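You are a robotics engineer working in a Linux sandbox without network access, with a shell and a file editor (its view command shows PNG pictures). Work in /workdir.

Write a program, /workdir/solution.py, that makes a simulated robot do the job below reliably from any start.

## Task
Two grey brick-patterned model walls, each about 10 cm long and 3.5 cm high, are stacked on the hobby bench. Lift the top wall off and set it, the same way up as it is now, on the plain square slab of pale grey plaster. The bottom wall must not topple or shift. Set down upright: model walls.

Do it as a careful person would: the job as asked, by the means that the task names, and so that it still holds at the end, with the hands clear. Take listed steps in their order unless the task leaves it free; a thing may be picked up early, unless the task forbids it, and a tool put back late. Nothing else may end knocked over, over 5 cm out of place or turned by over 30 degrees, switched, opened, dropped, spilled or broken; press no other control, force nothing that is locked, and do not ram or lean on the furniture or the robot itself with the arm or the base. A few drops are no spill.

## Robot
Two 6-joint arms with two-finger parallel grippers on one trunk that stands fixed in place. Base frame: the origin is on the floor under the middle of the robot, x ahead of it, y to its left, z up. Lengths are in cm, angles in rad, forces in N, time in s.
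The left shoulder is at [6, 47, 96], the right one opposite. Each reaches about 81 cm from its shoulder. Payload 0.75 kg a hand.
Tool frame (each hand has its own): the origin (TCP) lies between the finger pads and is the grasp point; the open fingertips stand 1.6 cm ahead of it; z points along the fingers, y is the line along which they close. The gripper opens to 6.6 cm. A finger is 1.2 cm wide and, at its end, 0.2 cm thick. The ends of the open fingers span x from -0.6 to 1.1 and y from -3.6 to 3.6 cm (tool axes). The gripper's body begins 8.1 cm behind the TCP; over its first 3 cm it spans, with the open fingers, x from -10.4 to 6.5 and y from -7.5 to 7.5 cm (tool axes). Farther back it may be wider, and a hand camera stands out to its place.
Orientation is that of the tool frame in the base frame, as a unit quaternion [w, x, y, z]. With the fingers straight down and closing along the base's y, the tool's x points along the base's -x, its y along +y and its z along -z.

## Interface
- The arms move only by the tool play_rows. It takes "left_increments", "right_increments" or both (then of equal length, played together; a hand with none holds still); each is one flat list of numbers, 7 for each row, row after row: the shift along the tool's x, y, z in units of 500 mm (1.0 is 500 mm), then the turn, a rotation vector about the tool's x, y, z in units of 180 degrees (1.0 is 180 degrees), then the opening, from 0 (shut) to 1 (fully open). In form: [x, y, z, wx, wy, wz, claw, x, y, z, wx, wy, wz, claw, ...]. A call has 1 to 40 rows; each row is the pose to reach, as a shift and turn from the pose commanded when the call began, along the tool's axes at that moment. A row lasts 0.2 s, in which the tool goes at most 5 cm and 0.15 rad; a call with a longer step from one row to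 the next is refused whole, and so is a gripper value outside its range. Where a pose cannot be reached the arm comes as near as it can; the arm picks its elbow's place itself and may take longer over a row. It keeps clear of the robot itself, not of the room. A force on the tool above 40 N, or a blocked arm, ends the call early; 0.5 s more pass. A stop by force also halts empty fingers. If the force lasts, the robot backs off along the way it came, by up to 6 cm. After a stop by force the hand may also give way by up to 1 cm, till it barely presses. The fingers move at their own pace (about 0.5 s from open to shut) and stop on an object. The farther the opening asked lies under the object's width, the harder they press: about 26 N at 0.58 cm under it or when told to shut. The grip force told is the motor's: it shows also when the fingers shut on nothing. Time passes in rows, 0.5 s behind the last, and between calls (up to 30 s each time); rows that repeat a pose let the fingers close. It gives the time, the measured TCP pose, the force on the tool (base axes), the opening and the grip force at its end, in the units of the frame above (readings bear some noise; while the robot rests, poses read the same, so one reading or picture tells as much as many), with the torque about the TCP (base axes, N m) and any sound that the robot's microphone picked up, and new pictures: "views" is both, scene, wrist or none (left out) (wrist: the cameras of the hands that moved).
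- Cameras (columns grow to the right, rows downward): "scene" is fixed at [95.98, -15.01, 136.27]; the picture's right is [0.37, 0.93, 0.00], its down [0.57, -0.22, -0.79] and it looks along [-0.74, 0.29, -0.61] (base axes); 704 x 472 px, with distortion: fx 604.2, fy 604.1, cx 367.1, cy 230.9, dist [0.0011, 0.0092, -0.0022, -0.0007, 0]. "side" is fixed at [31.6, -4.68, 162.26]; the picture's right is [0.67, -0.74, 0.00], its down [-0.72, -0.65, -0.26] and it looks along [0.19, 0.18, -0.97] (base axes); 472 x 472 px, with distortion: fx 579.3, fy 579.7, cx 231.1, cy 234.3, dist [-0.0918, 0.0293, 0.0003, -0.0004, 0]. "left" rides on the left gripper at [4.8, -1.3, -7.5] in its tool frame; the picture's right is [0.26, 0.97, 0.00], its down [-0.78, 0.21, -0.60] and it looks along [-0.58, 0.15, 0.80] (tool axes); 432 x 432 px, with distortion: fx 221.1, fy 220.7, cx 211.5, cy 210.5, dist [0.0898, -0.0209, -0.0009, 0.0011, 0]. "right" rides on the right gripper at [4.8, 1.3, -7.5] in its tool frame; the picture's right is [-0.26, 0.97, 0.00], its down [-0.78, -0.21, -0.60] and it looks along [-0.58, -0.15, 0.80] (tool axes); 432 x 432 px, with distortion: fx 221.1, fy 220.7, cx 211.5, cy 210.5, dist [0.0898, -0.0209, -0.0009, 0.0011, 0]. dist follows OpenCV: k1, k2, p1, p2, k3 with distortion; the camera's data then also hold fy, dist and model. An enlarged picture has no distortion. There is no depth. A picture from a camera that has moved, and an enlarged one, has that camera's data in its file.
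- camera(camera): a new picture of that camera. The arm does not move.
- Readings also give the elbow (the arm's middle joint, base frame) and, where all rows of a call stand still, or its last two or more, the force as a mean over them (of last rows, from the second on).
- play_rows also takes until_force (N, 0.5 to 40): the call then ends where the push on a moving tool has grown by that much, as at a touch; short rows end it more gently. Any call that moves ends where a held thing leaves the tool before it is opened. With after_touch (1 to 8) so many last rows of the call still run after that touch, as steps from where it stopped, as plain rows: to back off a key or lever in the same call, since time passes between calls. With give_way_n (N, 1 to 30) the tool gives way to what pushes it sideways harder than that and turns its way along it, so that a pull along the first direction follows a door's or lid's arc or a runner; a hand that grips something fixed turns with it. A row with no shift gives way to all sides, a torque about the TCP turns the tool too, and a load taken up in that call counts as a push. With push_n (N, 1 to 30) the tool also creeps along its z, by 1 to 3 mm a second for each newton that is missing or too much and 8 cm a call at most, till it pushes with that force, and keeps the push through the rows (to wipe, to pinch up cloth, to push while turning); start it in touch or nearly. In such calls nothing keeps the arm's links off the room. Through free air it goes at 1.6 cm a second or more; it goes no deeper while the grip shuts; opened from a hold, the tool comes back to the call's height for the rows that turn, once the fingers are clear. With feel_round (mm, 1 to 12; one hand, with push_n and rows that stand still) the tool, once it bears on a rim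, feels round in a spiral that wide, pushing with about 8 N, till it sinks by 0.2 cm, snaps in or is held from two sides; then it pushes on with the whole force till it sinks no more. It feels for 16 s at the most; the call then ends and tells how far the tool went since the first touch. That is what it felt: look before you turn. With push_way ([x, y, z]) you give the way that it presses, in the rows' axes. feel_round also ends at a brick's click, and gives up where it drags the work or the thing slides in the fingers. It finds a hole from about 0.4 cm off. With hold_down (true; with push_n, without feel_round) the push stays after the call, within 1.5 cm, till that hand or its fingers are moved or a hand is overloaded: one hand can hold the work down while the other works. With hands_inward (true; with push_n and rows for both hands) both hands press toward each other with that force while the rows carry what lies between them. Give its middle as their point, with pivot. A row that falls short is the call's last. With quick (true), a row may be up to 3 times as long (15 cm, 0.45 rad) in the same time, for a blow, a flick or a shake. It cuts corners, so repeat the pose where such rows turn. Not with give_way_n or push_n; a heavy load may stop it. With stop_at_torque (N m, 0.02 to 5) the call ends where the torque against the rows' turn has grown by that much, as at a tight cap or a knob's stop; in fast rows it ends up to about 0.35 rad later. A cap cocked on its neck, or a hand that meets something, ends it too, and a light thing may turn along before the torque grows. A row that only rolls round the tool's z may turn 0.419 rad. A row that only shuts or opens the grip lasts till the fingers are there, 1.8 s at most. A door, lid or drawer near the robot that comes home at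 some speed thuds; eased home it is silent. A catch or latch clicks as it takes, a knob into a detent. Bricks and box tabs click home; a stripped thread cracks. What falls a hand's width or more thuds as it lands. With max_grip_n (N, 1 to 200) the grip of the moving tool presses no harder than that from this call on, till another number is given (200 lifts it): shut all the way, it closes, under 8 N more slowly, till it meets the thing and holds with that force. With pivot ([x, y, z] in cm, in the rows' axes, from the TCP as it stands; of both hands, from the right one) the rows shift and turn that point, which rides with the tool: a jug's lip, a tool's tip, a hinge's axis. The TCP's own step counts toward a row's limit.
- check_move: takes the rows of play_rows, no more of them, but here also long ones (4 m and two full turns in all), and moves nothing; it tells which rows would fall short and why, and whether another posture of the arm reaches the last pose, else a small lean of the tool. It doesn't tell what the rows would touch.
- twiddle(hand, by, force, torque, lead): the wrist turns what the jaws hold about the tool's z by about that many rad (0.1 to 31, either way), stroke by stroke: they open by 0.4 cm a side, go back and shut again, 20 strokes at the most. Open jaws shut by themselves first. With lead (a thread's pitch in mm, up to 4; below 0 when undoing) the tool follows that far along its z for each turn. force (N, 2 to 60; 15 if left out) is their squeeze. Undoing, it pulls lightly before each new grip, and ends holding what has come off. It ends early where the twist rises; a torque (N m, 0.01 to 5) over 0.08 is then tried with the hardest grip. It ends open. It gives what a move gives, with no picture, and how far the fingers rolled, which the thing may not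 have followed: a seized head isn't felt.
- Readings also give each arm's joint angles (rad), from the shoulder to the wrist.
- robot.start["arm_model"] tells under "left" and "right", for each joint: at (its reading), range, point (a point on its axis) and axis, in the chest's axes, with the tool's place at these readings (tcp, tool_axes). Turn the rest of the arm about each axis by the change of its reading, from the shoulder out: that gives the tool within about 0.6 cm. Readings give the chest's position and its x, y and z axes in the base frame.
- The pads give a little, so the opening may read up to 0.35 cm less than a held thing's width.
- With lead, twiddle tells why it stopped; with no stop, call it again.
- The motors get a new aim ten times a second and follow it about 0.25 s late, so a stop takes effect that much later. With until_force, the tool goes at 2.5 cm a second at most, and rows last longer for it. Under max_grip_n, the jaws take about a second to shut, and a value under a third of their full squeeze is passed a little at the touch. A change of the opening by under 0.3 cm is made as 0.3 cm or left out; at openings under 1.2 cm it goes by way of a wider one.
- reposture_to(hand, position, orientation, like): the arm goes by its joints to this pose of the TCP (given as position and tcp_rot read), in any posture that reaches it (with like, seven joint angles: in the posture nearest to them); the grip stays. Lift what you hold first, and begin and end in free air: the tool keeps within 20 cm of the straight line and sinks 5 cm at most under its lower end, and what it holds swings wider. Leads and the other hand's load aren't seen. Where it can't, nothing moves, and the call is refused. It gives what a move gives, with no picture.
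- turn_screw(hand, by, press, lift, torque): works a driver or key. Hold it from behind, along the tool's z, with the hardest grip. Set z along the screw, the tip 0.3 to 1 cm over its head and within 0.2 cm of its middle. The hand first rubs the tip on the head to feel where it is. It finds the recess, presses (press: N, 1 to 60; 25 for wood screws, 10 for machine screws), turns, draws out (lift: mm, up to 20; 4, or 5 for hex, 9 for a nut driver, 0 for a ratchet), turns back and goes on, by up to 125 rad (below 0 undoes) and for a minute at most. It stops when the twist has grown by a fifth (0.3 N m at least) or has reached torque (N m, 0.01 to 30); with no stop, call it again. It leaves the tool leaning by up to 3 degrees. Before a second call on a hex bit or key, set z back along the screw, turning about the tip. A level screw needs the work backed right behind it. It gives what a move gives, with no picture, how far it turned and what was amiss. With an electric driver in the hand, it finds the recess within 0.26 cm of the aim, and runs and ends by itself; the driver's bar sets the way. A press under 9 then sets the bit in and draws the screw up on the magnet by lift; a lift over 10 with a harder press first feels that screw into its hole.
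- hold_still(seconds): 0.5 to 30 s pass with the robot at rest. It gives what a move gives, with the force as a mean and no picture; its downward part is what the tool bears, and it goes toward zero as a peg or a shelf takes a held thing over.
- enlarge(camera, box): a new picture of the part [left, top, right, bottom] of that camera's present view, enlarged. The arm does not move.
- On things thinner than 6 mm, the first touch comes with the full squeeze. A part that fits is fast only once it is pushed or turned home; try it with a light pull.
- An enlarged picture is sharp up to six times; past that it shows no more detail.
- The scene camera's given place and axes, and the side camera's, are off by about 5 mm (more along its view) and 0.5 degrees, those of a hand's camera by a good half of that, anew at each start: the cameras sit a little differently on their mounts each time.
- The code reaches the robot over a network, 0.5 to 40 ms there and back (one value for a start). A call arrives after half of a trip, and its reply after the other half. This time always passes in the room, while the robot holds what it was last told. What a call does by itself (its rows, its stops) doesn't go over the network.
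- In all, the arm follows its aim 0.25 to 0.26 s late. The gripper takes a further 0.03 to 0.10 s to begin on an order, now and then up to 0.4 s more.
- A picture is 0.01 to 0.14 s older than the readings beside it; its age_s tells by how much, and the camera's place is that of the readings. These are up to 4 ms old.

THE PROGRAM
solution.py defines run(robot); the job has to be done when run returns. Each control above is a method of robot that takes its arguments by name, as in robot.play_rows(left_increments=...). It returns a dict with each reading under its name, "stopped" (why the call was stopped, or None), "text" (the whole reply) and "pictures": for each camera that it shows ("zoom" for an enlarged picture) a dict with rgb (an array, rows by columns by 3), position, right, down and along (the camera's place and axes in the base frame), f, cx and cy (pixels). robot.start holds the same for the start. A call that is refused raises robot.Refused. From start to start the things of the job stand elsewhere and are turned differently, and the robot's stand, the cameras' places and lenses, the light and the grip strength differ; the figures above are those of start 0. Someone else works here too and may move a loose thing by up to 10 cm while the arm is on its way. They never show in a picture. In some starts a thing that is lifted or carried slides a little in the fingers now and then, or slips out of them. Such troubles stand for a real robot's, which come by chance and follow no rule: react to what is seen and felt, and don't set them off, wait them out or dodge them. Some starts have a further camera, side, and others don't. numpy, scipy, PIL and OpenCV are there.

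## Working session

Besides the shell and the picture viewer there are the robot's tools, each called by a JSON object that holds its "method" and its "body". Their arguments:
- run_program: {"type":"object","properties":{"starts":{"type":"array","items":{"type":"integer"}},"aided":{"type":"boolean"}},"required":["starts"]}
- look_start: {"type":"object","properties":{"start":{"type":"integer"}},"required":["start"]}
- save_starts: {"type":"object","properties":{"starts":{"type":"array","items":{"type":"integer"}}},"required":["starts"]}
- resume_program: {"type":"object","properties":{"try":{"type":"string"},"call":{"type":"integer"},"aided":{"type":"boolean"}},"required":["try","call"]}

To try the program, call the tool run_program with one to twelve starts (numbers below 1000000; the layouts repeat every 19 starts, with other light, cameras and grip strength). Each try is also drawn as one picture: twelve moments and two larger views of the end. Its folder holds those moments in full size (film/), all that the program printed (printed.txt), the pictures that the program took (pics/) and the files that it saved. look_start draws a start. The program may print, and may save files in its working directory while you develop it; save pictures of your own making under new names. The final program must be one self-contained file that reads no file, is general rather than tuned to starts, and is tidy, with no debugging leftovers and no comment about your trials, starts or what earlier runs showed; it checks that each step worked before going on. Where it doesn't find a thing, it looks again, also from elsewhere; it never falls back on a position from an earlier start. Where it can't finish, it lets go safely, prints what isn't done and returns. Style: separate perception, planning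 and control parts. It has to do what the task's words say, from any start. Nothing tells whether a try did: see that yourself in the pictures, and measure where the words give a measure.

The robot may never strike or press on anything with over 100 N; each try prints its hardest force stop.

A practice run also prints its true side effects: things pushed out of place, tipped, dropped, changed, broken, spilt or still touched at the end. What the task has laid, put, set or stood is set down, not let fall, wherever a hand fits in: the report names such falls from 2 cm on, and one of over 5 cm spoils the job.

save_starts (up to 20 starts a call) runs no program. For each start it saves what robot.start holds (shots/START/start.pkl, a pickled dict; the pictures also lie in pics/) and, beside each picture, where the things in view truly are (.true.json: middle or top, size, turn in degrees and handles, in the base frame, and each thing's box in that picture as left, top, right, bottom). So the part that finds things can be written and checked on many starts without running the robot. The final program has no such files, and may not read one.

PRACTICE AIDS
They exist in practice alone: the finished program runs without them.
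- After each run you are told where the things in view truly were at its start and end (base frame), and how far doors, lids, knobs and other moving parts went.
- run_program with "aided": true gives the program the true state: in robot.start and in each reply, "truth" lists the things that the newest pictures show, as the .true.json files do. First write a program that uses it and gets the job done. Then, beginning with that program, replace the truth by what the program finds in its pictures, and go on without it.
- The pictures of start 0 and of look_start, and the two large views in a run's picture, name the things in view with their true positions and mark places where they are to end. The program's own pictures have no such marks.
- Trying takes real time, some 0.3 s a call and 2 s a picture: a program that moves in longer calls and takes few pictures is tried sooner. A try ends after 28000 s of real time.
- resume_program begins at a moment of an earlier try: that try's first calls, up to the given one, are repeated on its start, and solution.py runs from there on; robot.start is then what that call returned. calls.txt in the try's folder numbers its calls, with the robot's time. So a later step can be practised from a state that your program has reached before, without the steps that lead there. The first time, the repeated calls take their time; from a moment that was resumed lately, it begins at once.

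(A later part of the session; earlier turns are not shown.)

{"method": "run_program", "body": {"starts": [13,10,12,17], "aided": true}}

```text
start 13: the program crashed; ended at 167 s after 97 calls; force stops 0; side effects: model wall is still touched; picture: runs/016_start13/film.png
truly, at the start (base frame, cm): model wall middle [58.0, 5.0, 85.4], turned -90.0 degrees; plaster model base middle [60.7, -20.2, 80.9], turned 114.0 degrees; model wall middle [58.0, 5.0, 81.8], turned -90.0 degrees; dice tower middle [57.5, 84.5, 88.5], turned 0.0 degrees; nickel middle [52.9, 103.5, 80.5], turned 111.0 degrees; game cartridge middle [70.8, 90.0, 84.2], turned -90.0 degrees
truly, at the end (base frame, cm): model wall middle [60.6, -21.9, 85.2], turned 171.0 degrees; plaster model base middle [60.7, -20.2, 80.9], turned 114.0 degrees; model wall middle [58.1, 5.0, 81.8], turned -92.0 degrees; art brush middle [75.0, -13.5, 80.5], turned -82.0 degrees; palette with green paint middle [76.5, -35.0, 80.4], turned -90.0 degrees; computer drive middle [82.5, -25.0, 85.5], turned -90.0 degrees; die middle [77.5, -3.0, 80.8], turned -50.0 degrees; computer drive middle [87.0, -25.0, 85.5], turned -90.0 degrees; drive rack middle [87.0, -25.0, 81.5], turned -90.0 degrees; die middle [78.5, 2.0, 80.8], turned -70.0 degrees; computer drive middle [91.5, -25.0, 85.5], turned -90.0 degrees; teal gamepad left thumb stick middle [71.8, -52.1, 83.7], turned to -0.0 degrees (shut 0.0, open 20.0); teal gamepad left stick base middle [71.8, -52.1, 82.8], turned to 0.0 degrees (shut 0.0, open 20.0); paint pot middle [91.8, -11.5, 82.5], turned -90.0 degrees; die middle [77.5, 7.0, 80.8], turned -90.0 degrees; teal gamepad middle [72.0, -54.0, 81.6], turned -104.0 degrees
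truly, parts that move: teal gamepad left thumb stick turns from 0 (shut) to 20 (open) degrees: -0 at the start, -0 to -0 on the way, -0 at the end; teal gamepad left stick base turns from 0 (shut) to 20 (open) degrees: 0 at the start, 0 to 0 on the way, 0 at the end
DROP at [ 60.17 -10.39  86.9 ] heading 69 roll 29
Setback: test drop.
fallen 1.02 (array([ 57.28, -10.64,  80.37]), array([-0.03,  1.  , -0.02]))
leg: right span 3.6 tilt 39 off -0.0 skew 2 | slid 0.0 cm 2 deg
Setback: the wall is not borne at the height that it should be.
Traceback (most recent call last):
  File "solution.py", line 1747, in run
    try: _run(robot)
         ~~~~^^^^^^^
  File "solution.py", line 1649, in run
    job.do()
    ~~~~~~^^
  File "solution.py", line 1452, in do
    self.recover()
    ~~~~~~~~~~~~^^
  File "solution.py", line 1601, in recover
    arm.rise(arm.tool.origin[2] + 1.5)
    ~~~~~~~~^^^^^^^^^^^^^^^^^^^^^^^^^^
  File "solution.py", line 1413, in rise
    self.glide(tool.shifted(climb * (UP - 0.5 * tool.axes[:, 2] * FLAT)), pace=1.2)
    ~~~~~~~~~~^^^^^^^^^^^^^^^^^^^^^^^^^^^^^^^^^^^^^^^^^^^^^^^^^^^^^^^^^^^^^^^^^^^^^
  File "solution.py", line 1379, in glide
    self.follow([self.joints_for(start.toward(tool, share)) for share in shares], learn)
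    ~~~~~~~~~~~^^^^^^^^^^^^^^^^^^^^^^^^^^^^^^^^^^^^^^^^^^^^^^^^^^^^^^^^^^^^^^^^^^^^^^^^^
  File "solution.py", line 1346, in follow
    return self.drive(path, learn)
           ~~~~~~~~~~^^^^^^^^^^^^^
  File "solution.py", line 1684, in _f
    try: _follow(self, path, learn)
         ~~~~~~~^^^^^^^^^^^^^^^^^^^
  File "solution.py", line 1361, in drive
    self.play_poses([self.chain.tool(aim) for aim in [*aims, aims[-1]]])
    ~~~~~~~~~~~~~~~^^^^^^^^^^^^^^^^^^^^^^^^^^^^^^^^^^^^^^^^^^^^^^^^^^^^^
  File "solution.py", line 1334, in play_poses
    numbers = [[*step.origin / 50, *turn_of(step.axes) / np.pi, self.opening / FULL_OPENING] for step in steps]
                                    ~~~~~~~^^^^^^^^^^^
  File "solution.py", line 48, in turn_of
    return Rotation.from_matrix(matrix).as_rotvec()
           ~~~~~~~~~~~~~~~~~~~~^^^^^^^^
  File "scipy/spatial/transform/_rotation.pyx", line 1143, in scipy.spatial.transform._rotation.Rotation.from_matrix
ValueError: Non-positive determinant (left-handed or null coordinate frame) in rotation matrix 0: [[ 0. -0.  0.]
 [-0.  0. -0.]
 [ 0. -0.  0.]].

start 10: the program ran to its end; ended at 210 s after 114 calls; force stops 0; side effects: model wall tipped; model wall was pushed out of place; picture: runs/016_start10/film.png
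truly, at the start (base frame, cm): model wall middle [58.0, 12.7, 85.4], turned -90.0 degrees; plaster model base middle [58.1, -12.4, 80.9], turned -3.0 degrees; model wall middle [58.0, 12.7, 81.8], turned -90.0 degrees; art brush middle [75.0, -8.5, 80.5], turned -82.0 degrees; palette with green paint middle [76.5, -30.0, 80.4], turned -90.0 degrees; die middle [77.5, 12.0, 80.8], turned -90.0 degrees
truly, at the end (base frame, cm): 
truly, parts that move: teal gamepad right thumb stick turns from 0 (shut) to 20 (open) degrees: -0 at the start, -0 to -0 on the way, -0 at the end; resin curing box door turns from 0 (shut) to 120 (open) degrees: 0 at the start, 0 to 0 on the way, 0 at the end; resin curing box time dial turns from 0 (shut) to 120 (open) degrees: 0 at the start, 0 to 0 on the way, 0 at the end; resin curing box start button slides from 0 (shut) to 3 (open) mm: -0 at the start, -0 to -0 on the way, -0 at the end; teal gamepad left thumb stick turns from 0 (shut) to 20 (open) degrees: -0 at the start, -0 to -0 on the way, -0 at the end; teal gamepad battery button slides from 0 (shut) to 2 (open) mm: -0 at the start, -0 to -0 on the way, -0 at the end; orange gamepad left thumb stick turns from 0 (shut) to 20 (open) degrees: -0 at the start, -0 to -0 on the way, -0 at the end; orange gamepad left stick base turns from 0 (shut) to 20 (open) degrees: 0 at the start, 0 to 0 on the way, 0 at the end
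DROP at [55.72  7.47 87.8 ] heading -87 roll -30
Setback: test drop.
fallen 0.66 (array([54.27, 10.3 , 81.5 ]), array([-0.01, -0.06,  1.  ]))
Setback: the wall is not where it should be.
fallen 1.02 (array([54.26,  9.81, 81.77]), array([0.  , 1.  , 0.03]))
leg: right span 3.6 tilt 48 off 2.1 skew -30 | slid 1.4 cm 2 deg
leg: right span 2.2 tilt 39 off -0.0 skew 0 | slid 0.4 cm 2 deg
Not done: the top wall does not stand on the slab, since row 1 steps farther than a row can; nothing moved.

start 12: the program ran to its end; ended at 223 s after 129 calls; force stops 0; side effects: model wall tipped; picture: runs/016_start12/film.png
truly, at the start (base frame, cm): model wall middle [58.0, 3.4, 85.4], turned -90.0 degrees; plaster model base middle [64.2, -19.3, 80.9], turned 21.0 degrees; model wall middle [58.0, 3.4, 81.8], turned -90.0 degrees; dice tower middle [57.5, 79.5, 88.5], turned 0.0 degrees; nickel middle [52.9, 98.5, 80.5], turned 111.0 degrees; quarter middle [56.5, 97.9, 80.5], turned 19.0 degrees; game cartridge middle [70.8, 85.0, 84.2], turned -90.0 degrees; dime middle [54.3, 102.9, 80.5], turned 44.0 degrees; arcade token middle [58.1, 101.3, 80.5], turned -48.0 degrees; coin dish middle [55.5, 103.5, 80.6], turned -90.0 degrees; game disc middle [78.2, 68.0, 86.5], turned -90.0 degrees; game cartridge middle [75.3, 85.0, 84.2], turned -90.0 degrees
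truly, at the end (base frame, cm): model wall middle [64.5, -19.6, 83.6], turned -178.0 degrees; plaster model base middle [64.3, -19.6, 80.9], turned 22.0 degrees; model wall middle [57.9, 3.5, 81.8], turned -93.0 degrees; art brush middle [75.0, -18.5, 80.5], turned -82.0 degrees; die middle [77.5, -8.0, 80.8], turned -50.0 degrees; computer drive middle [82.5, -30.0, 85.5], turned -90.0 degrees; palette with green paint middle [76.5, -40.0, 80.4], turned -90.0 degrees; die middle [78.5, -3.0, 80.8], turned -70.0 degrees; die middle [77.5, 2.0, 80.8], turned -90.0 degrees; computer drive middle [87.0, -30.0, 85.5], turned -90.0 degrees; drive rack middle [87.0, -30.0, 81.5], turned -90.0 degrees; computer drive middle [91.5, -30.0, 85.5], turned -90.0 degrees; paint pot middle [91.8, -16.5, 82.5], turned -90.0 degrees; paint pot middle [91.0, -11.0, 82.5], turned -90.0 degrees; teal gamepad left thumb stick middle [71.8, -57.1, 83.7], turned to -0.0 degrees (shut 0.0, open 20.0); golem figure middle [80.0, 10.0, 82.6], turned -90.0 degrees
truly, parts that move: teal gamepad left thumb stick turns from 0 (shut) to 20 (open) degrees: -0 at the start, -0 to -0 on the way, -0 at the end
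DROP at [61.48 -6.03 88.08] heading 68 roll -32
Setback: test drop.
fallen 1.06 (array([59.76, -6.44, 80.73]), array([-0.07,  1.  ,  0.03]))
STOP stopped in row 6 (right hand): the held thing left the tool; the commanded pose is now the measured one slack 5.7 w 0.0
Setback: stopped in row 6 (right hand): the held thing left the tool; the commanded pose is now the measured one.
fallen 0.99 (array([ 62.31, -12.46,  81.2 ]), array([-0.02,  1.  , -0.  ]))
leg: right span 3.6 tilt 36 off -0.0 skew 9 | slid 0.1 cm 1 deg
leg: right span 2.2 tilt 42 off -0.0 skew 0 | slid 0.9 cm 0 deg
Not done: the top wall does not stand on the slab, since row 1 steps farther than a row can; nothing moved.

start 17: the program ran to its end; ended at 181 s after 105 calls; force stops 0; side effects: none; picture: runs/016_start17/film.png
truly, at the start (base frame, cm): model wall middle [58.0, 14.9, 85.4], turned -90.0 degrees; plaster model base middle [64.3, -12.9, 80.9], turned -18.0 degrees; model wall middle [58.0, 14.9, 81.8], turned -90.0 degrees; dice tower middle [57.5, 69.5, 88.5], turned 0.0 degrees; nickel middle [52.9, 88.5, 80.5], turned 111.0 degrees; quarter middle [56.5, 87.9, 80.5], turned 19.0 degrees; dime middle [54.3, 92.9, 80.5], turned 44.0 degrees; quarter middle [52.7, 95.9, 80.5], turned -23.0 degrees; coin dish middle [55.5, 93.5, 80.6], turned -90.0 degrees; arcade token middle [58.1, 91.3, 80.5], turned -48.0 degrees; arcade token middle [56.9, 95.1, 80.5], turned -115.0 degrees; quarter middle [53.3, 99.3, 80.5], turned -90.0 degrees; game cartridge middle [70.8, 75.0, 84.2], turned -90.0 degrees; arcade token middle [57.5, 98.5, 80.5], turned 178.0 degrees
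truly, at the end (base frame, cm): model wall middle [64.3, -12.8, 83.6], turned 39.0 degrees; plaster model base middle [64.3, -12.9, 80.9], turned -18.0 degrees; model wall middle [57.9, 15.0, 81.8], turned -90.0 degrees
DROP at [55.08  3.99 87.7 ] heading -86 roll 29
Setback: test drop.
fallen 0.96 (array([58.91,  3.4 , 82.53]), array([ 0.11,  0.99, -0.04]))
leg: left span 3.6 tilt 36 off -0.0 skew -19 | slid 0.4 cm 3 deg
leg: right span 2.2 tilt 42 off -0.0 skew 0 | slid 0.2 cm 1 deg
The top wall stands on the slab.
```

View /workdir/runs/016_start17/film.png

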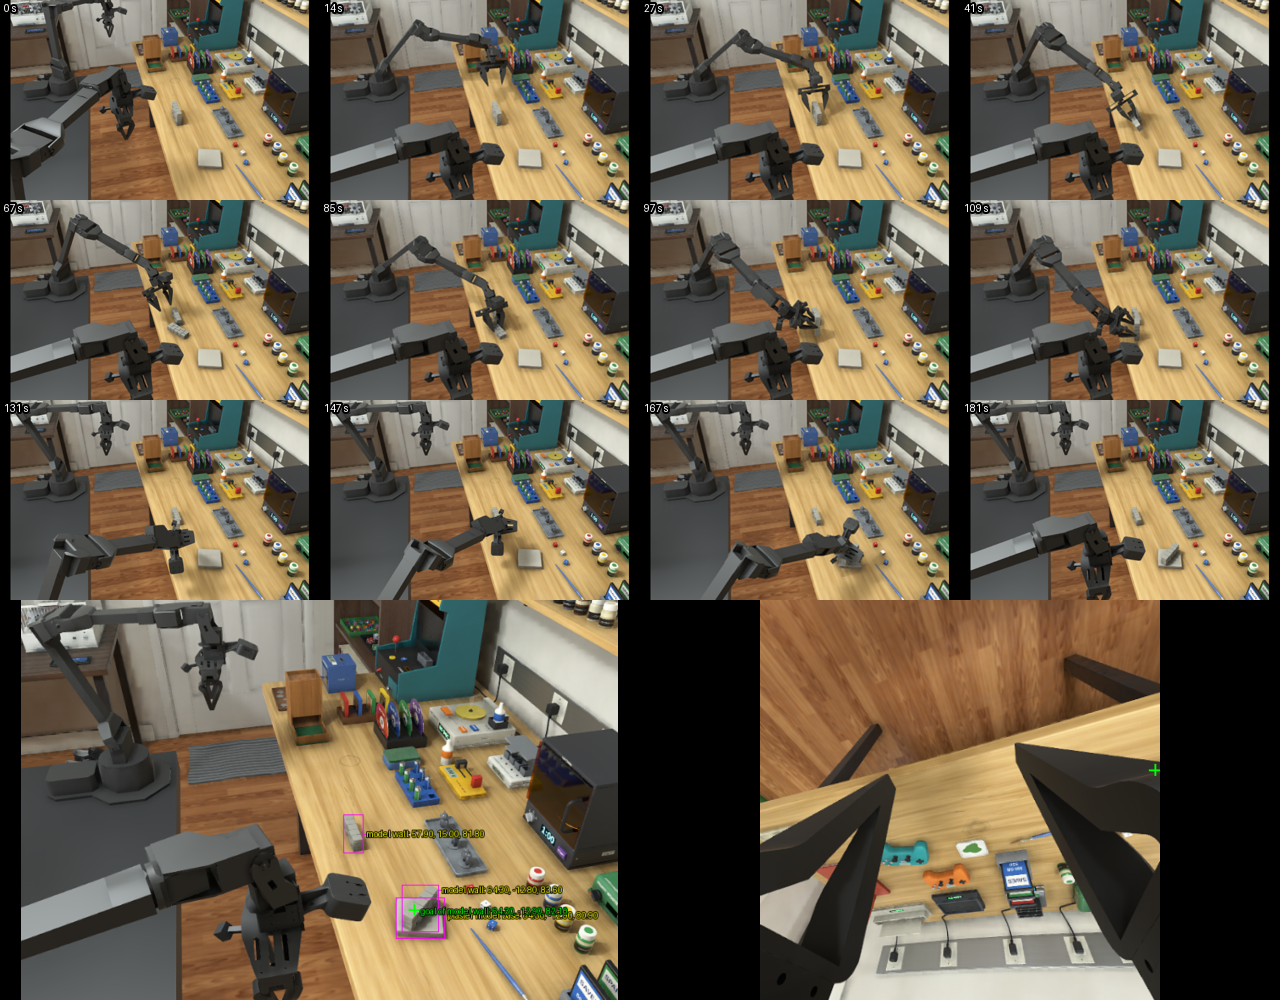

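```bash
cd /workdir && grep -A200 DROP runs/016_start17/trace.txt | grep -v "search\|evidence" | cut -c1-170 | awk '/measure/{m=$0;next} {if(m){print m; m=""} print}' | sed 's/dq.*slack/slack/' | head -90
```

```text
DROP at [55.08  3.99 87.7 ] heading -86 roll 29
Setback: test drop.
  t=43.2 grip 6.6: width 6.59 force 0.0 at [54.6   4.79 88.8 ]
  t=45.1 left rows 5 at [53.36  6.37 93.79] err [-0.17 -0.1  -0.21] slack 12.6 F [16.1, -11.6
  t=49.5 left rows 17 at [49.55  8.7  93.27] err [-0.09 -0.06  0.04] slack 12.6 F [14.1, -12.
   truth [([56.3, 5.7, 81.1], -55.0, 90), ([64.3, -12.9, 80.9], -18.0, 0), ([58.0, 14.9, 81.8], -90.0, 0)]
fallen 0.96 (array([58.91,  3.4 , 82.53]), array([ 0.11,  0.99, -0.04]))
  grasp left span 3.6 tilt 39 off -0.0 skew 0
  t=67.1 left rows 10 at [53.31 12.51 90.61] err [ 0.09 -0.02  0.08] slack 13.5 F [-3.1, 0.7,
   truth [([56.3, 5.7, 81.1], -55.0, 90), ([64.3, -12.9, 80.9], -18.0, 0), ([58.0, 14.9, 81.8], -90.0, 0)]
   truth [([56.3, 5.7, 81.1], -55.0, 90), ([64.3, -12.9, 80.9], -18.0, 0), ([58.0, 14.9, 81.8], -90.0, 0)]
   truth [([56.3, 5.7, 81.1], -55.0, 90), ([64.3, -12.9, 80.9], -18.0, 0), ([58.0, 14.9, 81.8], -90.0, 0)]
   measure#10 wall shift [-1.12  0.43  0.85] turn [-1.92 -2.27  1.06] agreed 1.00
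     flex left [-0.31 -0.02 -0.2 ] [ 1.61 -1.14 -2.75] q [ 0.47  0.59 -0.84] True
  grasp left span 3.6 tilt 36 off -0.0 skew -15
  t=73.6 left rows 6 at [56.18  7.61 86.02] err [-0.05 -0.01 -0.06] slack 7.7 F [-20.1, 11.4,
   truth [([56.3, 5.7, 81.1], -55.0, 90), ([64.3, -12.9, 80.9], -18.0, 0), ([58.0, 14.9, 81.8], -90.0, 0)]
   measure#11 wall shift [-0.03  0.2  -0.17] turn [ 1.17 -1.03  0.26] agreed 1.00
     flex left [-0.37 -0.02 -0.3 ] [ 2.79 -1.98 -3.37] q [ 0.55  0.75 -1.08] True
  grasp left span 3.6 tilt 36 off -0.0 skew -19
  t=79.5 left rows 2 at [56.27  7.76 86.08] err [-0.08 -0.01  0.01] slack 7.3 F [-21.3, 11.0,
  t=81.7 left rows 6 at [57.03  4.87 82.66] err [0.   0.01 0.09] slack 5.4 F [-19.1, 14
   truth [([56.3, 5.7, 81.1], -55.0, 90), ([64.3, -12.9, 80.9], -18.0, 0), ([58.0, 14.9, 81.8], -90.0, 0)]
   measure#12 wall shift [0.07 0.06 0.04] turn [-0.13  0.16 -0.04] agreed 0.93
     flex left [-0.35 -0.02 -0.27] [ 2.62 -1.88 -3.29] q [ 0.53  0.76 -1.11] True
  t=83.4 grip 5.92645023151569: width 5.89 force 0.1 at [57.15  4.86 82.64]
  t=84.7 grip 0.0: width 3.51 force 30.4 at [57.15  4.86 82.55]
  t=86.7 left rows 5 at [57.08  4.89 84.49] err [-0.07  0.03 -0.36] slack 5.3 F [-1.5, 
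   truth [([56.1, 6.1, 83.0], -73.0, 91), ([64.3, -12.9, 80.9], -18.0, 0), ([57.9, 15.0, 81.8], -90.0, 0)]
   measure#13 wall shift [-0.09  0.33  0.04] turn [-0.15  0.43  2.02] agreed 0.84
   truth [([56.1, 6.1, 83.0], -73.0, 91), ([64.3, -12.9, 80.9], -18.0, 0), ([57.9, 15.0, 81.8], -90.0, 0)]
   truth [([56.1, 6.1, 83.0], -73.0, 91), ([64.3, -12.9, 80.9], -18.0, 0), ([57.9, 15.0, 81.8], -90.0, 0)]
  place 21.06011373947969 False [55.  0. 85.] -105.00000000000001
  t=97.3 left rows 19 at [53.83  0.26 88.69] err [ 0.2  -0.07  0.9 ] slack 9.4 F [11.2,
   truth [([55.0, 2.1, 88.1], -99.0, 87), ([64.3, -12.9, 80.9], -18.0, 0), ([57.9, 15.0, 81.8], -90.0, 0)]
   measure#14 wall shift [-0.01 -0.03  0.02] turn [-0.25 -0.04  0.28] agreed 0.92
   truth [([55.0, 2.1, 88.2], -98.0, 87), ([64.3, -12.9, 80.9], -18.0, 0), ([57.9, 15.0, 81.8], -90.0, 0)]
   truth [([55.0, 2.1, 88.2], -98.0, 87), ([64.3, -12.9, 80.9], -18.0, 0), ([57.9, 15.0, 81.8], -90.0, 0)]
  t=99.5 left rows 3 at [53.63  0.2  86.85] err [-0.01 -0.16  0.08] slack 9.5 F [3.0, -
   truth [([54.8, 2.1, 86.3], -99.0, 88), ([64.3, -12.9, 80.9], -18.0, 0), ([57.9, 15.0, 81.8], -90.0, 0)]
   measure#15 wall shift [ 0. -0. -0.] turn [-0.02  0.03  0.06] agreed 0.92
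  t=101.0 left rows 1 at [53.6   0.43 86.3 ] err [-0.04  0.06  0.03] slack 9.5 F [0.9, -2.8, 
  t=102.2 left rows 1 at [53.55  0.46 85.8 ] err [-0.09  0.09 -0.07] slack 9.5 F [1.8, -4.1, 
  t=103.3 left rows 1 at [53.55  0.45 85.55] err [-0.09  0.07 -0.03] slack 9.5 F [-2.3, 1.9, 
  t=104.4 left rows 1 at [53.63  0.5  85.55] err [-0.01  0.13  0.27] slack 9.5 F [-8.1,
  t=105.6 left rows 1 at [53.66  0.49 85.5 ] err [0.02 0.12 0.52] slack 9.5 F [-7.8, 7.
leg: left span 3.6 tilt 36 off -0.0 skew -19 | slid 0.4 cm 3 deg
  t=107.8 grip 4.4: width 4.41 force 0.0 at [53.63  0.59 85.36]
  t=109.4 grip 6.6: width 6.59 force 0.1 at [53.59  0.62 85.29]
  t=111.7 left rows 7 at [50.81  1.57 88.52] err [ 0.12  0.18 -0.78] slack 11.9 F [12.5, -16.
  t=114.2 left rows 8 at [43.94  3.35 93.73] err [-0.1  -0.    0.22] slack 16.2 F [9.6, -14.5
   truth [([54.9, 2.2, 85.0], -105.0, 90), ([64.3, -12.9, 80.9], -18.0, 0), ([57.9, 15.0, 81.8], -90.0, 0)]
   measure#16 wall shift [0.33 0.29 0.4 ] turn [ 1.85 -0.83  0.47] agreed 1.00
     flex left [-0.63  0.01 -0.07] [ 1.15 -2.05 -4.73] q [-1.27  0.63 -1.53] True
  t=116.0 left rows 2 at [43.37  3.49 95.1 ] err [ 0.04 -0.04  0.1 ] slack 16.3 F [9.7, -15.9
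  t=124.3 left rows 24 at [ 32.75  42.03 106.52] err [-0.24  0.05  0.5 ] slack 21.1 F [12.8, 
  grasp right span 2.2 tilt 39 off -0.0 skew 0
  t=130.5 right rows 21 at [ 52.2  -10.83  92.67] err [-0.18 -0.22 -1.08] slack 13.1 F 
   truth [([54.9, 2.2, 85.0], -105.0, 90), ([64.3, -12.9, 80.9], -18.0, 0), ([57.9, 15.0, 81.8], -90.0, 0)]
   truth [([54.9, 2.2, 85.0], -105.0, 90), ([64.3, -12.9, 80.9], -18.0, 0), ([57.9, 15.0, 81.8], -90.0, 0)]
   truth [([54.9, 2.2, 85.0], -105.0, 90), ([64.3, -12.9, 80.9], -18.0, 0), ([57.9, 15.0, 81.8], -90.0, 0)]
   measure#21 wall shift [-0.12 -0.22 -0.1 ] turn [-0.03  0.11 -0.98] agreed 0.00
     flex right [-0.68  0.01  0.57] [-1.62 -2.61 -6.82] q [1.03 0.7  1.64] True
  grasp right span 2.2 tilt 42 off -0.0 skew -2
  t=135.1 right rows 8 at [53.89 -3.9  88.87] err [-0.1  -0.15 -0.44] slack 6.2 F [-21.5, -16
   truth [([54.9, 2.2, 85.0], -105.0, 90), ([64.3, -12.9, 80.9], -18.0, 0), ([57.9, 15.0, 81.8], -90.0, 0)]
   measure#26 wall shift [-1.52 -1.53 -0.44] turn [-1.25 -0.73 -6.61] agreed 0.25
     flex right [-0.67  0.01  0.57] [-1.15 -2.95 -8.35] q [0.9  0.7  2.02] True
  grasp right span 2.2 tilt 42 off -0.0 skew 0
  t=138.1 right rows 1 at [53.42 -3.51 88.88] err [ 0.04  0.1  -0.42] slack 6.5 F [21.6
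  t=139.2 right rows 1 at [53.35 -3.58 89.38] err [-0.03  0.02  0.08] slack 6.5 F [24.3, 14.1
  t=141.3 right rows 6 at [54.16 -0.72 85.84] err [-0.08  0.01  0.03] slack 4.5 F [-20.8, -17
   truth [([54.9, 2.2, 85.0], -105.0, 90), ([64.3, -12.9, 80.9], -18.0, 0), ([57.9, 15.0, 81.8], -90.0, 0)]
   measure#27 wall shift [-0.1  -0.   -0.05] turn [-0.06  0.17  0.02] agreed 0.81
     flex right [-0.64 -0.    0.54] [-1.25 -2.84 -8.44] q [0.89 0.68 2.06] True
  t=143.0 grip 3.2: width 3.2 force 0.1 at [54.24 -0.7  85.97]
  t=144.4 grip 0.0: width 2.11 force 29.6 at [54.3  -0.61 85.96]
  t=146.3 right rows 5 at [54.36 -0.59 88.08] err [ 0.07  0.03 -0.18] slack 4.4 F [-3.5, -1.5
   truth [([55.1, 2.3, 87.1], -36.0, 90), ([64.3, -12.9, 80.9], -18.0, 0), ([57.9, 15.0, 81.8], -90.0, 0)]
   measure#28 wall shift [0.15 0.1  0.04] turn [ 0.37  0.06 -0.49] agreed 0.75
   truth [([55.1, 2.3, 87.2], -29.0, 90), ([64.3, -12.9, 80.9], -18.0, 0), ([57.9, 15.0, 81.8], -90.0, 0)]
   truth [([55.1, 2.3, 87.2], -28.0, 90), ([64.3, -12.9, 80.9], -18.0, 0), ([57.9, 15.0, 81.8], -90.0, 0)]
  place 2.951778162352678 True [ 64.78 -12.98  83.6 ] 28.0
  t=153.8 right rows 20 at [ 63.84 -13.31  87.42] err [-0.11  0.09  0.44] slack 4.8 F [
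   truth [([64.7, -11.1, 86.3], 28.0, 4), ([64.3, -12.9, 80.9], -18.0, 0), ([57.9, 15.0, 81.8], -90.0, 0)]
   measure#29 wall shift [-0.01  0.03  0.03] turn [ 0.16 -0.1   0.3 ] agreed 0.80
   truth [([64.7, -11.1, 86.3], 28.0, 4), ([64.3, -12.9, 80.9], -18.0, 0), ([57.9, 15.0, 81.8], -90.0, 0)]
   truth [([64.7, -11.1, 86.3], 28.0, 4), ([64.3, -12.9, 80.9], -18.0, 0), ([57.9, 15.0, 81.8], -90.0, 0)]
   truth [([64.7, -11.1, 86.3], 28.0, 4), ([64.3, -12.9, 80.9], -18.0, 0), ([57.9, 15.0, 81.8], -90.0, 0)]
   measure#34 slab shift [-1.26  0.22 -1.82] turn [2.08 1.39 0.69] agreed 0.50
```

```bash
cd /workdir && ls && cat build.sh && wc -l src/*.py && cat src/a_geometry.py src/b_view.py
```

```text
build.sh
dev
pics
runs
sheet_scene0.png
sheet_scene1.png
sheet_side.jpg
shots
solution.py
src
start0
summary.py
v.png
#!/bin/bash
# ./build.sh -> practice build with logging;  ./build.sh final -> plain program;  ./build.sh FIXTURE 'SETTINGS' -> with dev/FIXTURE.py
cd /workdir
if [ "$1" = final ]; then cat src/*.py > solution.py; else cat src/*.py dev/debug.py > solution.py; fi
if [ -n "$1" -a "$1" != final ]; then echo "$2" >> solution.py; cat dev/$1.py >> solution.py; fi
python3 -c "import ast;ast.parse(open('solution.py').read())"
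  287 src/a_geometry.py
  139 src/b_view.py
  322 src/c_find.py
  195 src/d_world.py
  270 src/e_plan.py
  211 src/f_arm.py
  228 src/g_job.py
 1652 total
"""Lift the top model wall off the stack and stand it on the plaster slab.

The fixed cameras find the things, a hand camera measures them against the
fingers, and the wall is carried level, close over the bench.  Where no one
arm reaches both places, one arm stands the wall on a clear spot of the bench
and the other takes it from there.  Lengths are in cm, angles in rad.
"""
from contextlib import suppress
from dataclasses import dataclass, field, replace
from functools import cached_property
from itertools import product

import cv2
import numpy as np
from scipy.spatial.transform import Rotation

BENCH_Z, BENCH_THICKNESS = 80.0, 4.5
WALL_SIZE = np.array([10.0, 2.2, 3.6])
SLAB_SIZE = np.array([9.0, 9.0, 1.8])
BRICK_LENGTH, BRICK_HEIGHT = 2.0, 1.2
FULL_OPENING, PAD_AHEAD = 6.6, 1.2
WORK_MIDDLE, WORK_EXTENT = np.array([60.0, 0.0, BENCH_Z]), (14.0, 40.0)
FARTHEST_X, MOVE_RANGE = 76.0, 13.0
AHEAD, LEFT, UP = np.eye(3)
FLAT = AHEAD + LEFT


class Setback(Exception):
    """A step did not work; the job goes on from a fresh look."""


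class Unfinished(Exception):
    """The job can't be finished."""


# ================================================================== geometry

def first(items):
    return items[0]


def turn(vector):
    """Rotation matrix (or a stack of them) of a rotation vector."""
    return Rotation.from_rotvec(vector).as_matrix()


def turn_of(matrix):
    return Rotation.from_matrix(matrix).as_rotvec()


def about(axis, angle):
    """Rotation matrix about a unit axis; an array of angles gives an array of matrices."""
    skew = np.cross(np.eye(3), axis)
    angle = np.asarray(angle, float)[..., None, None]
    return np.eye(3) + np.sin(angle) * skew + (1 - np.cos(angle)) * (skew @ skew)


def unit(vectors):
    return vectors / np.maximum(np.linalg.norm(vectors, axis=-1, keepdims=True), 1e-9)


def wrap(angle, period=2 * np.pi):
    return (angle + period / 2) % period - period / 2


@dataclass(frozen=True, eq=False)
class Pose:
    """A frame, or an array of frames: its origin, and its axes as the columns of a matrix."""
    origin: np.ndarray
    axes: np.ndarray

    @staticmethod
    def level(origin, heading):
        return Pose(np.array(origin, float), about(UP, heading))

    def __matmul__(self, other):
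        return Pose(self.origin + (self.axes @ other.origin[..., None])[..., 0], self.axes @ other.axes)

    def __getitem__(self, index):
        return Pose(self.origin[index], self.axes[index])

    def inverse(self):
        return Pose(-self.origin @ self.axes, self.axes.T)

    def place(self, points):
        if self.origin.ndim == 1:
            return points @ self.axes.T + self.origin
        return points @ np.swapaxes(self.axes, -1, -2) + self.origin[..., None, :]

    def local(self, points):
        return (points - self.origin) @ self.axes

    def shifted(self, shift):
        return Pose(self.origin + shift, self.axes)

    def toward(self, other, share):
        return Pose(self.origin + share * (other.origin - self.origin),
                    turn(share * turn_of(other.axes @ self.axes.T)) @ self.axes)

    def apart(self, other):
        """Distance and angle to another pose."""
        return (np.linalg.norm(other.origin - self.origin),
                np.linalg.norm(turn_of(other.axes @ self.axes.T)))

    @property
    def heading(self):
        return np.arctan2(self.axes[..., 1, 0], self.axes[..., 0, 0])


STILL = Pose(np.zeros(3), np.eye(3))
HALF_TURN = Pose.level(np.zeros(3), np.pi)
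UPRIGHT, ON_SIDE, ON_END = np.eye(3), about(AHEAD, np.pi / 2), about(LEFT, np.pi / 2)


@dataclass(frozen=True, eq=False)
class Block:
    """A box with rounded edges: a wall, the stack of both, or the slab."""
    pose: Pose
    size: np.ndarray
    rounding: float
    bricks: bool

    @staticmethod
    def wall(x=0.0, y=0.0, heading=0.0, foot=BENCH_Z, storeys=1):
        size = WALL_SIZE * [1, 1, storeys]
        return Block(Pose.level([x, y, foot + size[2] / 2], heading), size, 0.15, True)

    @staticmethod
    def slab(x=0.0, y=0.0, heading=0.0):
        return Block(Pose.level([x, y, BENCH_Z + SLAB_SIZE[2] / 2], heading), SLAB_SIZE, 0.3, False)

    def moved(self, motion):
        return replace(self, pose=motion @ self.pose)

    def at(self, pose):
        return replace(self, pose=pose)

    def resting(self, axes, foot=BENCH_Z):
        """The block over the origin, with these axes and its lowest corner at this height."""
        return self.at(Pose((foot + np.abs(axes[2]) @ self.size / 2) * UP, axes))

    def levelled(self):
        """The block, turned the shortest way onto one of its faces."""
        rises = self.pose.axes[2]
        upward = self.pose.axes @ (np.sign(rises) * (np.abs(rises) == np.abs(rises).max()))
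        lean = np.arccos(min(upward[2], 1.0))
        return self.at(Pose(self.pose.origin, turn(lean * unit(np.cross(upward, UP))) @ self.pose.axes))

    @property
    def on_side(self):
        return np.argmax(np.abs(self.pose.axes[2])) == 1

    @property
    def top(self):
        return self.corners()[:, 2].max()

    def lattice(self, count, share=1.0):
        """Points spread evenly through this share of the block, `count` along each edge."""
        shares = np.array(list(product(np.linspace(-share / 2, share / 2, count), repeat=3)))
        return self.pose.place(shares * self.size)

    def corners(self):
        return self.lattice(2)

    def distance(self, points):
        """How far points lie outside the block."""
        beyond = np.abs(self.pose.local(points)) - self.size / 2
        return np.linalg.norm(np.maximum(beyond, 0.0), axis=-1)

    def in_line(self, eye, points, margin=0.0):
        """Whether the lines of sight from the eye through the points meet the block."""
        start = self.pose.local(eye)
        rays = self.pose.local(points) - start
        rays = np.where(np.abs(rays) < 1e-9, 1e-9, rays)
        half = self.size / 2 + margin
        a, b = (-half - start) / rays, (half - start) / rays
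        enter, leave = np.minimum(a, b).max(-1), np.maximum(a, b).min(-1)
        return (enter < leave) & (leave > 0)

    def outline(self, eye, spacing):
        """Points on the edges with their tangents and outward normals, and the angle of view that
        each stands for (0 off the silhouette).  The eye may be an array of shape (n, 1, 3)."""
        core = self.size / 2 - self.rounding
        points, pieces, one, other = [], [], [], []
        for k, s1, s2 in product(range(3), (-1, 1), (-1, 1)):
            along, n1, n2 = np.roll(np.eye(3), -k, axis=0) * [[1], [s1], [s2]]
            count = max(3, int(round(self.size[k] / spacing)))
            for share in (np.arange(count) + 0.5) / count * 2 - 1:
                points.append((along * share + n1 + n2) * core)
                pieces.append(along * self.size / count), one.append(n1), other.append(n2)
        points, pieces, one, other = map(np.array, (points, pieces, one, other))
        sight = self.pose.local(eye) - points
        a, b = (sight * one).sum(-1, keepdims=True), (sight * other).sum(-1, keepdims=True)
        normals = unit(np.abs(b) * one + np.abs(a) * other)
        back = self.pose.axes.T
        return (self.pose.place(points + self.rounding * normals), unit(pieces) @ back,
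                normals @ back, (a * b < 0)[..., 0] * angle_of_view(pieces, sight))

    def joints(self, eye, spacing):
        """Points on the mortar joints that face the eye, with their tangents, the angle of view
        that each stands for and the step to the next joint."""
        half = self.size / 2
        face = half - self.rounding / 3
        x, y, z = np.eye(3)
        lines = [(x * at + z * side * face[2], y, z * side, x * BRICK_LENGTH)
                 for at, side in product(np.arange(BRICK_LENGTH - half[0], half[0] - 0.1, BRICK_LENGTH), (-1, 1))]
        for at, side in product(np.arange(BRICK_HEIGHT - half[2], half[2] - 0.1, BRICK_HEIGHT), (-1, 1)):
            lines.append((z * at + x * side * face[0], y, x * side, z * BRICK_HEIGHT))
            lines.append((z * at + y * side * face[1], x, y * side, z * BRICK_HEIGHT))
        rows, eye = [], self.pose.local(eye)
        for middle, along, outward, pitch in lines if self.bricks else []:
            if unit(eye - middle) @ outward > 0.15:
                span = half @ along - 0.35
                count = min(10, int(2 * span / spacing) + 2)
                rows += [(middle + at * along, along * 2 * (half @ along) / count, pitch)
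                         for at in np.linspace(-span, span, count)]
        points, pieces, pitches = np.reshape(rows, (-1, 3, 3)).transpose(1, 0, 2)
        back = self.pose.axes.T
        return self.pose.place(points), unit(pieces) @ back, angle_of_view(pieces, eye - points), pitches @ back


def headroom(points, obstacles, margin):
    """How high the points are above the bench, or above the level obstacles that they are within `margin` of."""
    ground = np.full(len(points), BENCH_Z)
    for block in obstacles:
        over = (np.abs(block.pose.local(points)) < block.size / 2 + margin)[:, :2].all(1)
        ground[over] = np.maximum(ground[over], block.top)
    return (points[:, 2] - ground).min()


def angle_of_view(pieces, sights):
    return np.linalg.norm(np.cross(pieces, sights), axis=-1) / (sights * sights).sum(-1)


class Chain:
    """Kinematics of one arm, with the lengths taken from the robot's model of it.
    The six joints are: yaw, shoulder, elbow, forearm roll, wrist pitch, hand roll."""
    MOVING = [0, 1, 3, 4, 5, 6]

    def __init__(self, start, side):
        model = start["arm_model"][side]
        shoulder, elbow, wrist = np.array(model["point"])[[1, 3, 5]]
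        self.shoulder = shoulder + start["chest position"]
        self.upper, self.fore, self.hand = np.linalg.norm(
            [elbow - shoulder, wrist - elbow, model["tcp"] - wrist], axis=1)
        self.reach = self.upper + self.fore + self.hand
        self.sign = np.sign(model["axis"][0][2])
        upper = (elbow - shoulder) @ about(UP, self.sign * model["at"][0])
        self.crook = np.arctan2(upper[0], upper[2]) - model["at"][1]
        self.limits = np.array(model["range"])[self.MOVING]

    def wrist(self, tool):
        return tool.origin - self.hand * tool.axes[..., 2]

    def slack(self, tool):
        """How much farther the arm could stretch with the tool in this pose."""
        return self.upper + self.fore - np.linalg.norm(self.wrist(tool) - self.shoulder, axis=-1)

    def drawn_in(self, tool, slack):
        """The pose, moved toward the shoulder if need be so that this much slack is left."""
        outward = unit((self.wrist(tool) - self.shoulder) * FLAT)
        while self.slack(tool) < slack and (self.wrist(tool) - self.shoulder) @ outward > 1:
            tool = tool.shifted(-0.02 * outward)
        return tool

    def joints(self, tool):
        x, y, z = np.moveaxis(self.wrist(tool) - self.shoulder, -1, 0)
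        span = np.minimum(np.sqrt(x * x + y * y + z * z), self.upper + self.fore - 1e-6)
        heading, slope = np.arctan2(y, x), np.arctan2(np.hypot(x, y), z)
        excess = (self.upper ** 2 - self.fore ** 2) / span
        upper = slope - np.arccos((span + excess) / (2 * self.upper)) - self.crook
        fore = slope + np.arccos((span - excess) / (2 * self.fore))
        hand = about(LEFT, -fore) @ about(UP, -heading) @ tool.axes
        return np.stack([self.sign * heading, upper, fore - upper,
                         self.sign * np.arctan2(hand[..., 1, 2], hand[..., 0, 2]),
                         np.arccos(np.clip(hand[..., 2, 2], -1, 1)),
                         self.sign * np.arctan2(hand[..., 2, 1], -hand[..., 2, 0])], -1)

    def elbow(self, joints):
        axes = about(UP, self.sign * joints[0]) @ about(LEFT, joints[1] + self.crook)
        return self.shoulder + self.upper * axes[:, 2]

    def tool(self, joints):
        yaw, shoulder, elbow, roll, pitch, spin = joints
        fore = about(UP, self.sign * yaw) @ about(LEFT, shoulder + elbow)
        axes = fore @ about(UP, self.sign * roll) @ about(LEFT, pitch) @ about(UP, self.sign * spin)
        return Pose(self.elbow(joints) + self.fore * fore[:, 2] + self.hand * axes[:, 2], axes)


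# ================================================================ perception

class View:
    """A picture with its camera, and the colour measures that the fits use."""

    def __init__(self, picture, camera=None):
        axes = np.column_stack([picture["right"], picture["down"], picture["along"]])
        self.camera = camera or Pose(np.array(picture["position"], float), axes)
        self.focal = np.array([picture["f"], picture.get("fy", picture["f"])], float)
        self.centre = np.array([picture["cx"], picture["cy"]], float)
        self.dist = np.array(picture.get("dist", np.zeros(5)), float)
        self.rgb = cv2.GaussianBlur(np.asarray(picture["rgb"], np.float32), (0, 0), 0.6)
        self.bright = self.rgb.mean(2)
        self.chroma = self.rgb[..., 0] - self.rgb[..., 2]
        self.open = np.ones(self.bright.shape, np.uint8)

    @property
    def eye(self):
        return self.camera.origin

    def project(self, points):
        """Pixels of points; far outside the picture for what the lens can't see."""
        local = self.camera.local(points)
        x, y = np.moveaxis(local[..., :2] / np.maximum(local[..., 2:], 0.05), -1, 0)
        k1, k2, p1, p2, k3 = self.dist
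        r2 = x * x + y * y
        bent = np.minimum(r2, 2.0)
        radial = 1 + bent * (k1 + bent * (k2 + bent * k3))
        flat = np.stack([x * radial + 2 * p1 * x * y + p2 * (r2 + 2 * x * x),
                         y * radial + 2 * p2 * x * y + p1 * (r2 + 2 * y * y)], -1)
        return np.clip(flat * self.focal + self.centre, -5000, 5000)

    def pixel_size(self, points):
        return np.maximum(self.camera.local(points)[..., 2:], 0.5) / self.focal[0]

    @staticmethod
    def read(image, pixels):
        """Values of an image at pixels, 0 outside it."""
        count = int(np.prod(pixels.shape[:-1]))
        grid = np.zeros((count // 1024 + 1, 1024, 2), np.float32)
        grid.reshape(-1, 2)[:count] = pixels.reshape(-1, 2)
        values = cv2.remap(image, grid, None, cv2.INTER_LINEAR)
        return values.reshape(-1, *image.shape[2:])[:count].reshape(pixels.shape[:-1] + image.shape[2:])

    def sees(self, pixels):
        inside = ((pixels > 1) & (pixels < np.array(self.open.shape[::-1]) - 2)).all(-1)
        return inside & (self.read(self.open, pixels) > 0)

    def hide(self, points, margin=3):
        """Leave out the part of the picture that the hull of these points covers."""
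        hull = cv2.convexHull(np.round(self.project(points)).astype(np.int32))
        cv2.fillConvexPoly(self.open, hull, 0)
        cv2.polylines(self.open, [hull], True, 0, 2 * margin)

    def wood(self):
        """Brightness and chroma of the bare bench in this picture."""
        pixels = self.project(np.mgrid[52:74:0.7, -50:50:0.7, BENCH_Z:BENCH_Z + 1].reshape(3, -1).T)
        pixels = pixels[self.sees(pixels)]
        bright, chroma = self.read(self.bright, pixels), self.read(self.chroma, pixels)
        timber = (chroma > 0.35 * bright) & (bright > 60)
        if timber.sum() < 20:
            return 160.0, 100.0
        return np.median(bright[timber]), np.median(chroma[timber])

    def greyness(self):
        """1 where a pixel has the colour of plaster, 0 on wood and on what is black."""
        bright, chroma = self.wood()
        shade = self.bright / bright
        limit = np.interp(shade, [0.2, 0.5, 1.2, 1.45], [0.2, 0.44, 0.48, 0.25])
        pale = np.clip((limit - self.chroma / chroma) / 0.16 + 0.5, 0, 1)
        return (pale * np.clip((shade - 0.15) / 0.1, 0, 1)).astype(np.float32)

    def grooves(self):
        """1 on thin dark lines, such as mortar joints, and 0 elsewhere."""
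        around = cv2.morphologyEx(self.bright, cv2.MORPH_CLOSE, np.ones((11, 11), np.uint8))
        return np.clip(((around - self.bright) / (around + 15) - 0.04) / 0.1, 0, 1)

    def find_edges(self, points, tangents, normals, reach, kind):
        """Look along each normal, up to `reach` pixels, for an edge of the given kind.
        Returns its offset in pixels and how clear it is (0 to 1)."""
        size = self.pixel_size(points)
        steps = np.arange(-np.ceil(reach) - 2, np.ceil(reach) + 2.1, 0.5)
        across = points[:, None] + (normals * size)[:, None] * steps[:, None]
        pixels = self.project(across[:, None] + (tangents * size)[:, None, None] * np.array([-1.2, 0, 1.2])[:, None, None])
        colour = self.read(self.rgb, pixels).mean(1)
        seen = self.sees(pixels).all(1)
        bright, chroma = colour.mean(-1), colour[..., 0] - colour[..., 2]
        level = (bright * seen).sum(1, keepdims=True) / np.maximum(seen.sum(1, keepdims=True), 1) + 15
        rise = (bright[:, 5:-1] - bright[:, 1:-5]) / level
        if kind == "joint":
            answer = 2 * (np.minimum(bright[:, 6:], bright[:, :-6]) - bright[:, 3:-3]) / level
        elif kind == "finger":
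            answer = rise
        else:
            answer = np.hypot(np.maximum(chroma[:, 5:-1] - chroma[:, 1:-5], 0) / level * 1.5, 0.4 * rise)
        steps, valid = steps[3:-3], seen[:, 6:] & seen[:, :-6]
        near = np.exp(-0.5 * (steps / reach) ** 2) * (np.abs(steps) <= reach)
        best = np.clip(np.argmax(answer * near * valid, 1), 1, len(steps) - 2)
        rows = np.arange(len(points))
        before, peak, after = (answer[rows, best + k] for k in (-1, 0, 1))
        shift = np.clip(0.5 * (after - before) / np.maximum(2 * peak - before - after, 1e-6), -1, 1)
        usable = valid[rows, best - 1] & valid[rows, best + 1] & valid[:, len(steps) // 2]
        return steps[best] + 0.5 * shift, np.clip((peak - 0.02) / 0.2, 0, 1) * usable


def small_motion(vector, pivot):
    """The motion that shifts by a vector's first three numbers and turns about a pivot by its last three."""
    axes = turn(vector[..., 3:])
    return Pose(pivot + vector[..., :3] - axes @ pivot, axes)


def align(view, marks, pivot, spread, start=None, reaches=(6, 4, 3, 2.5, 2, 2)):
    """Find the small motion that lays a model's edges on those in the picture.

    marks(motion, reach) gives the model's points, their normals, the offset and clarity
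    of the edge found at each, and the length in pixels that each stands for.  Spread is
    the covariance of the motion.  Returns its vector and the share of the edges found.
    """
    vector = np.zeros(6) if start is None else np.array(start, float)
    stiffness = np.linalg.inv(spread)
    agreed = 0.0
    for reach in reaches:
        points, normals, offsets, clarity, lengths = marks(small_motion(vector, pivot), reach)
        if len(points) < 8:
            return vector, 0.0
        rows = np.hstack([normals, np.cross(points - pivot - vector[:3], normals)]) / view.pixel_size(points)
        step = np.zeros(6)
        for scale in (0.6 * reach, 0.4 * reach, max(0.25 * reach, 0.7), max(0.2 * reach, 0.7)):
            misses = offsets - rows @ step
            trust = 0.3 * clarity * np.minimum(lengths / 4, 2) / (1 + (misses / scale) ** 2)
            step = np.linalg.solve(rows.T @ (rows * trust[:, None]) + stiffness,
                                   rows.T @ (trust * offsets) - stiffness @ vector)
        vector = vector + step
        agreed = np.average((np.abs(offsets - rows @ step) < 0.75 * reach) & (clarity > 0.1), weights=lengths)
    return vector, agreed
```

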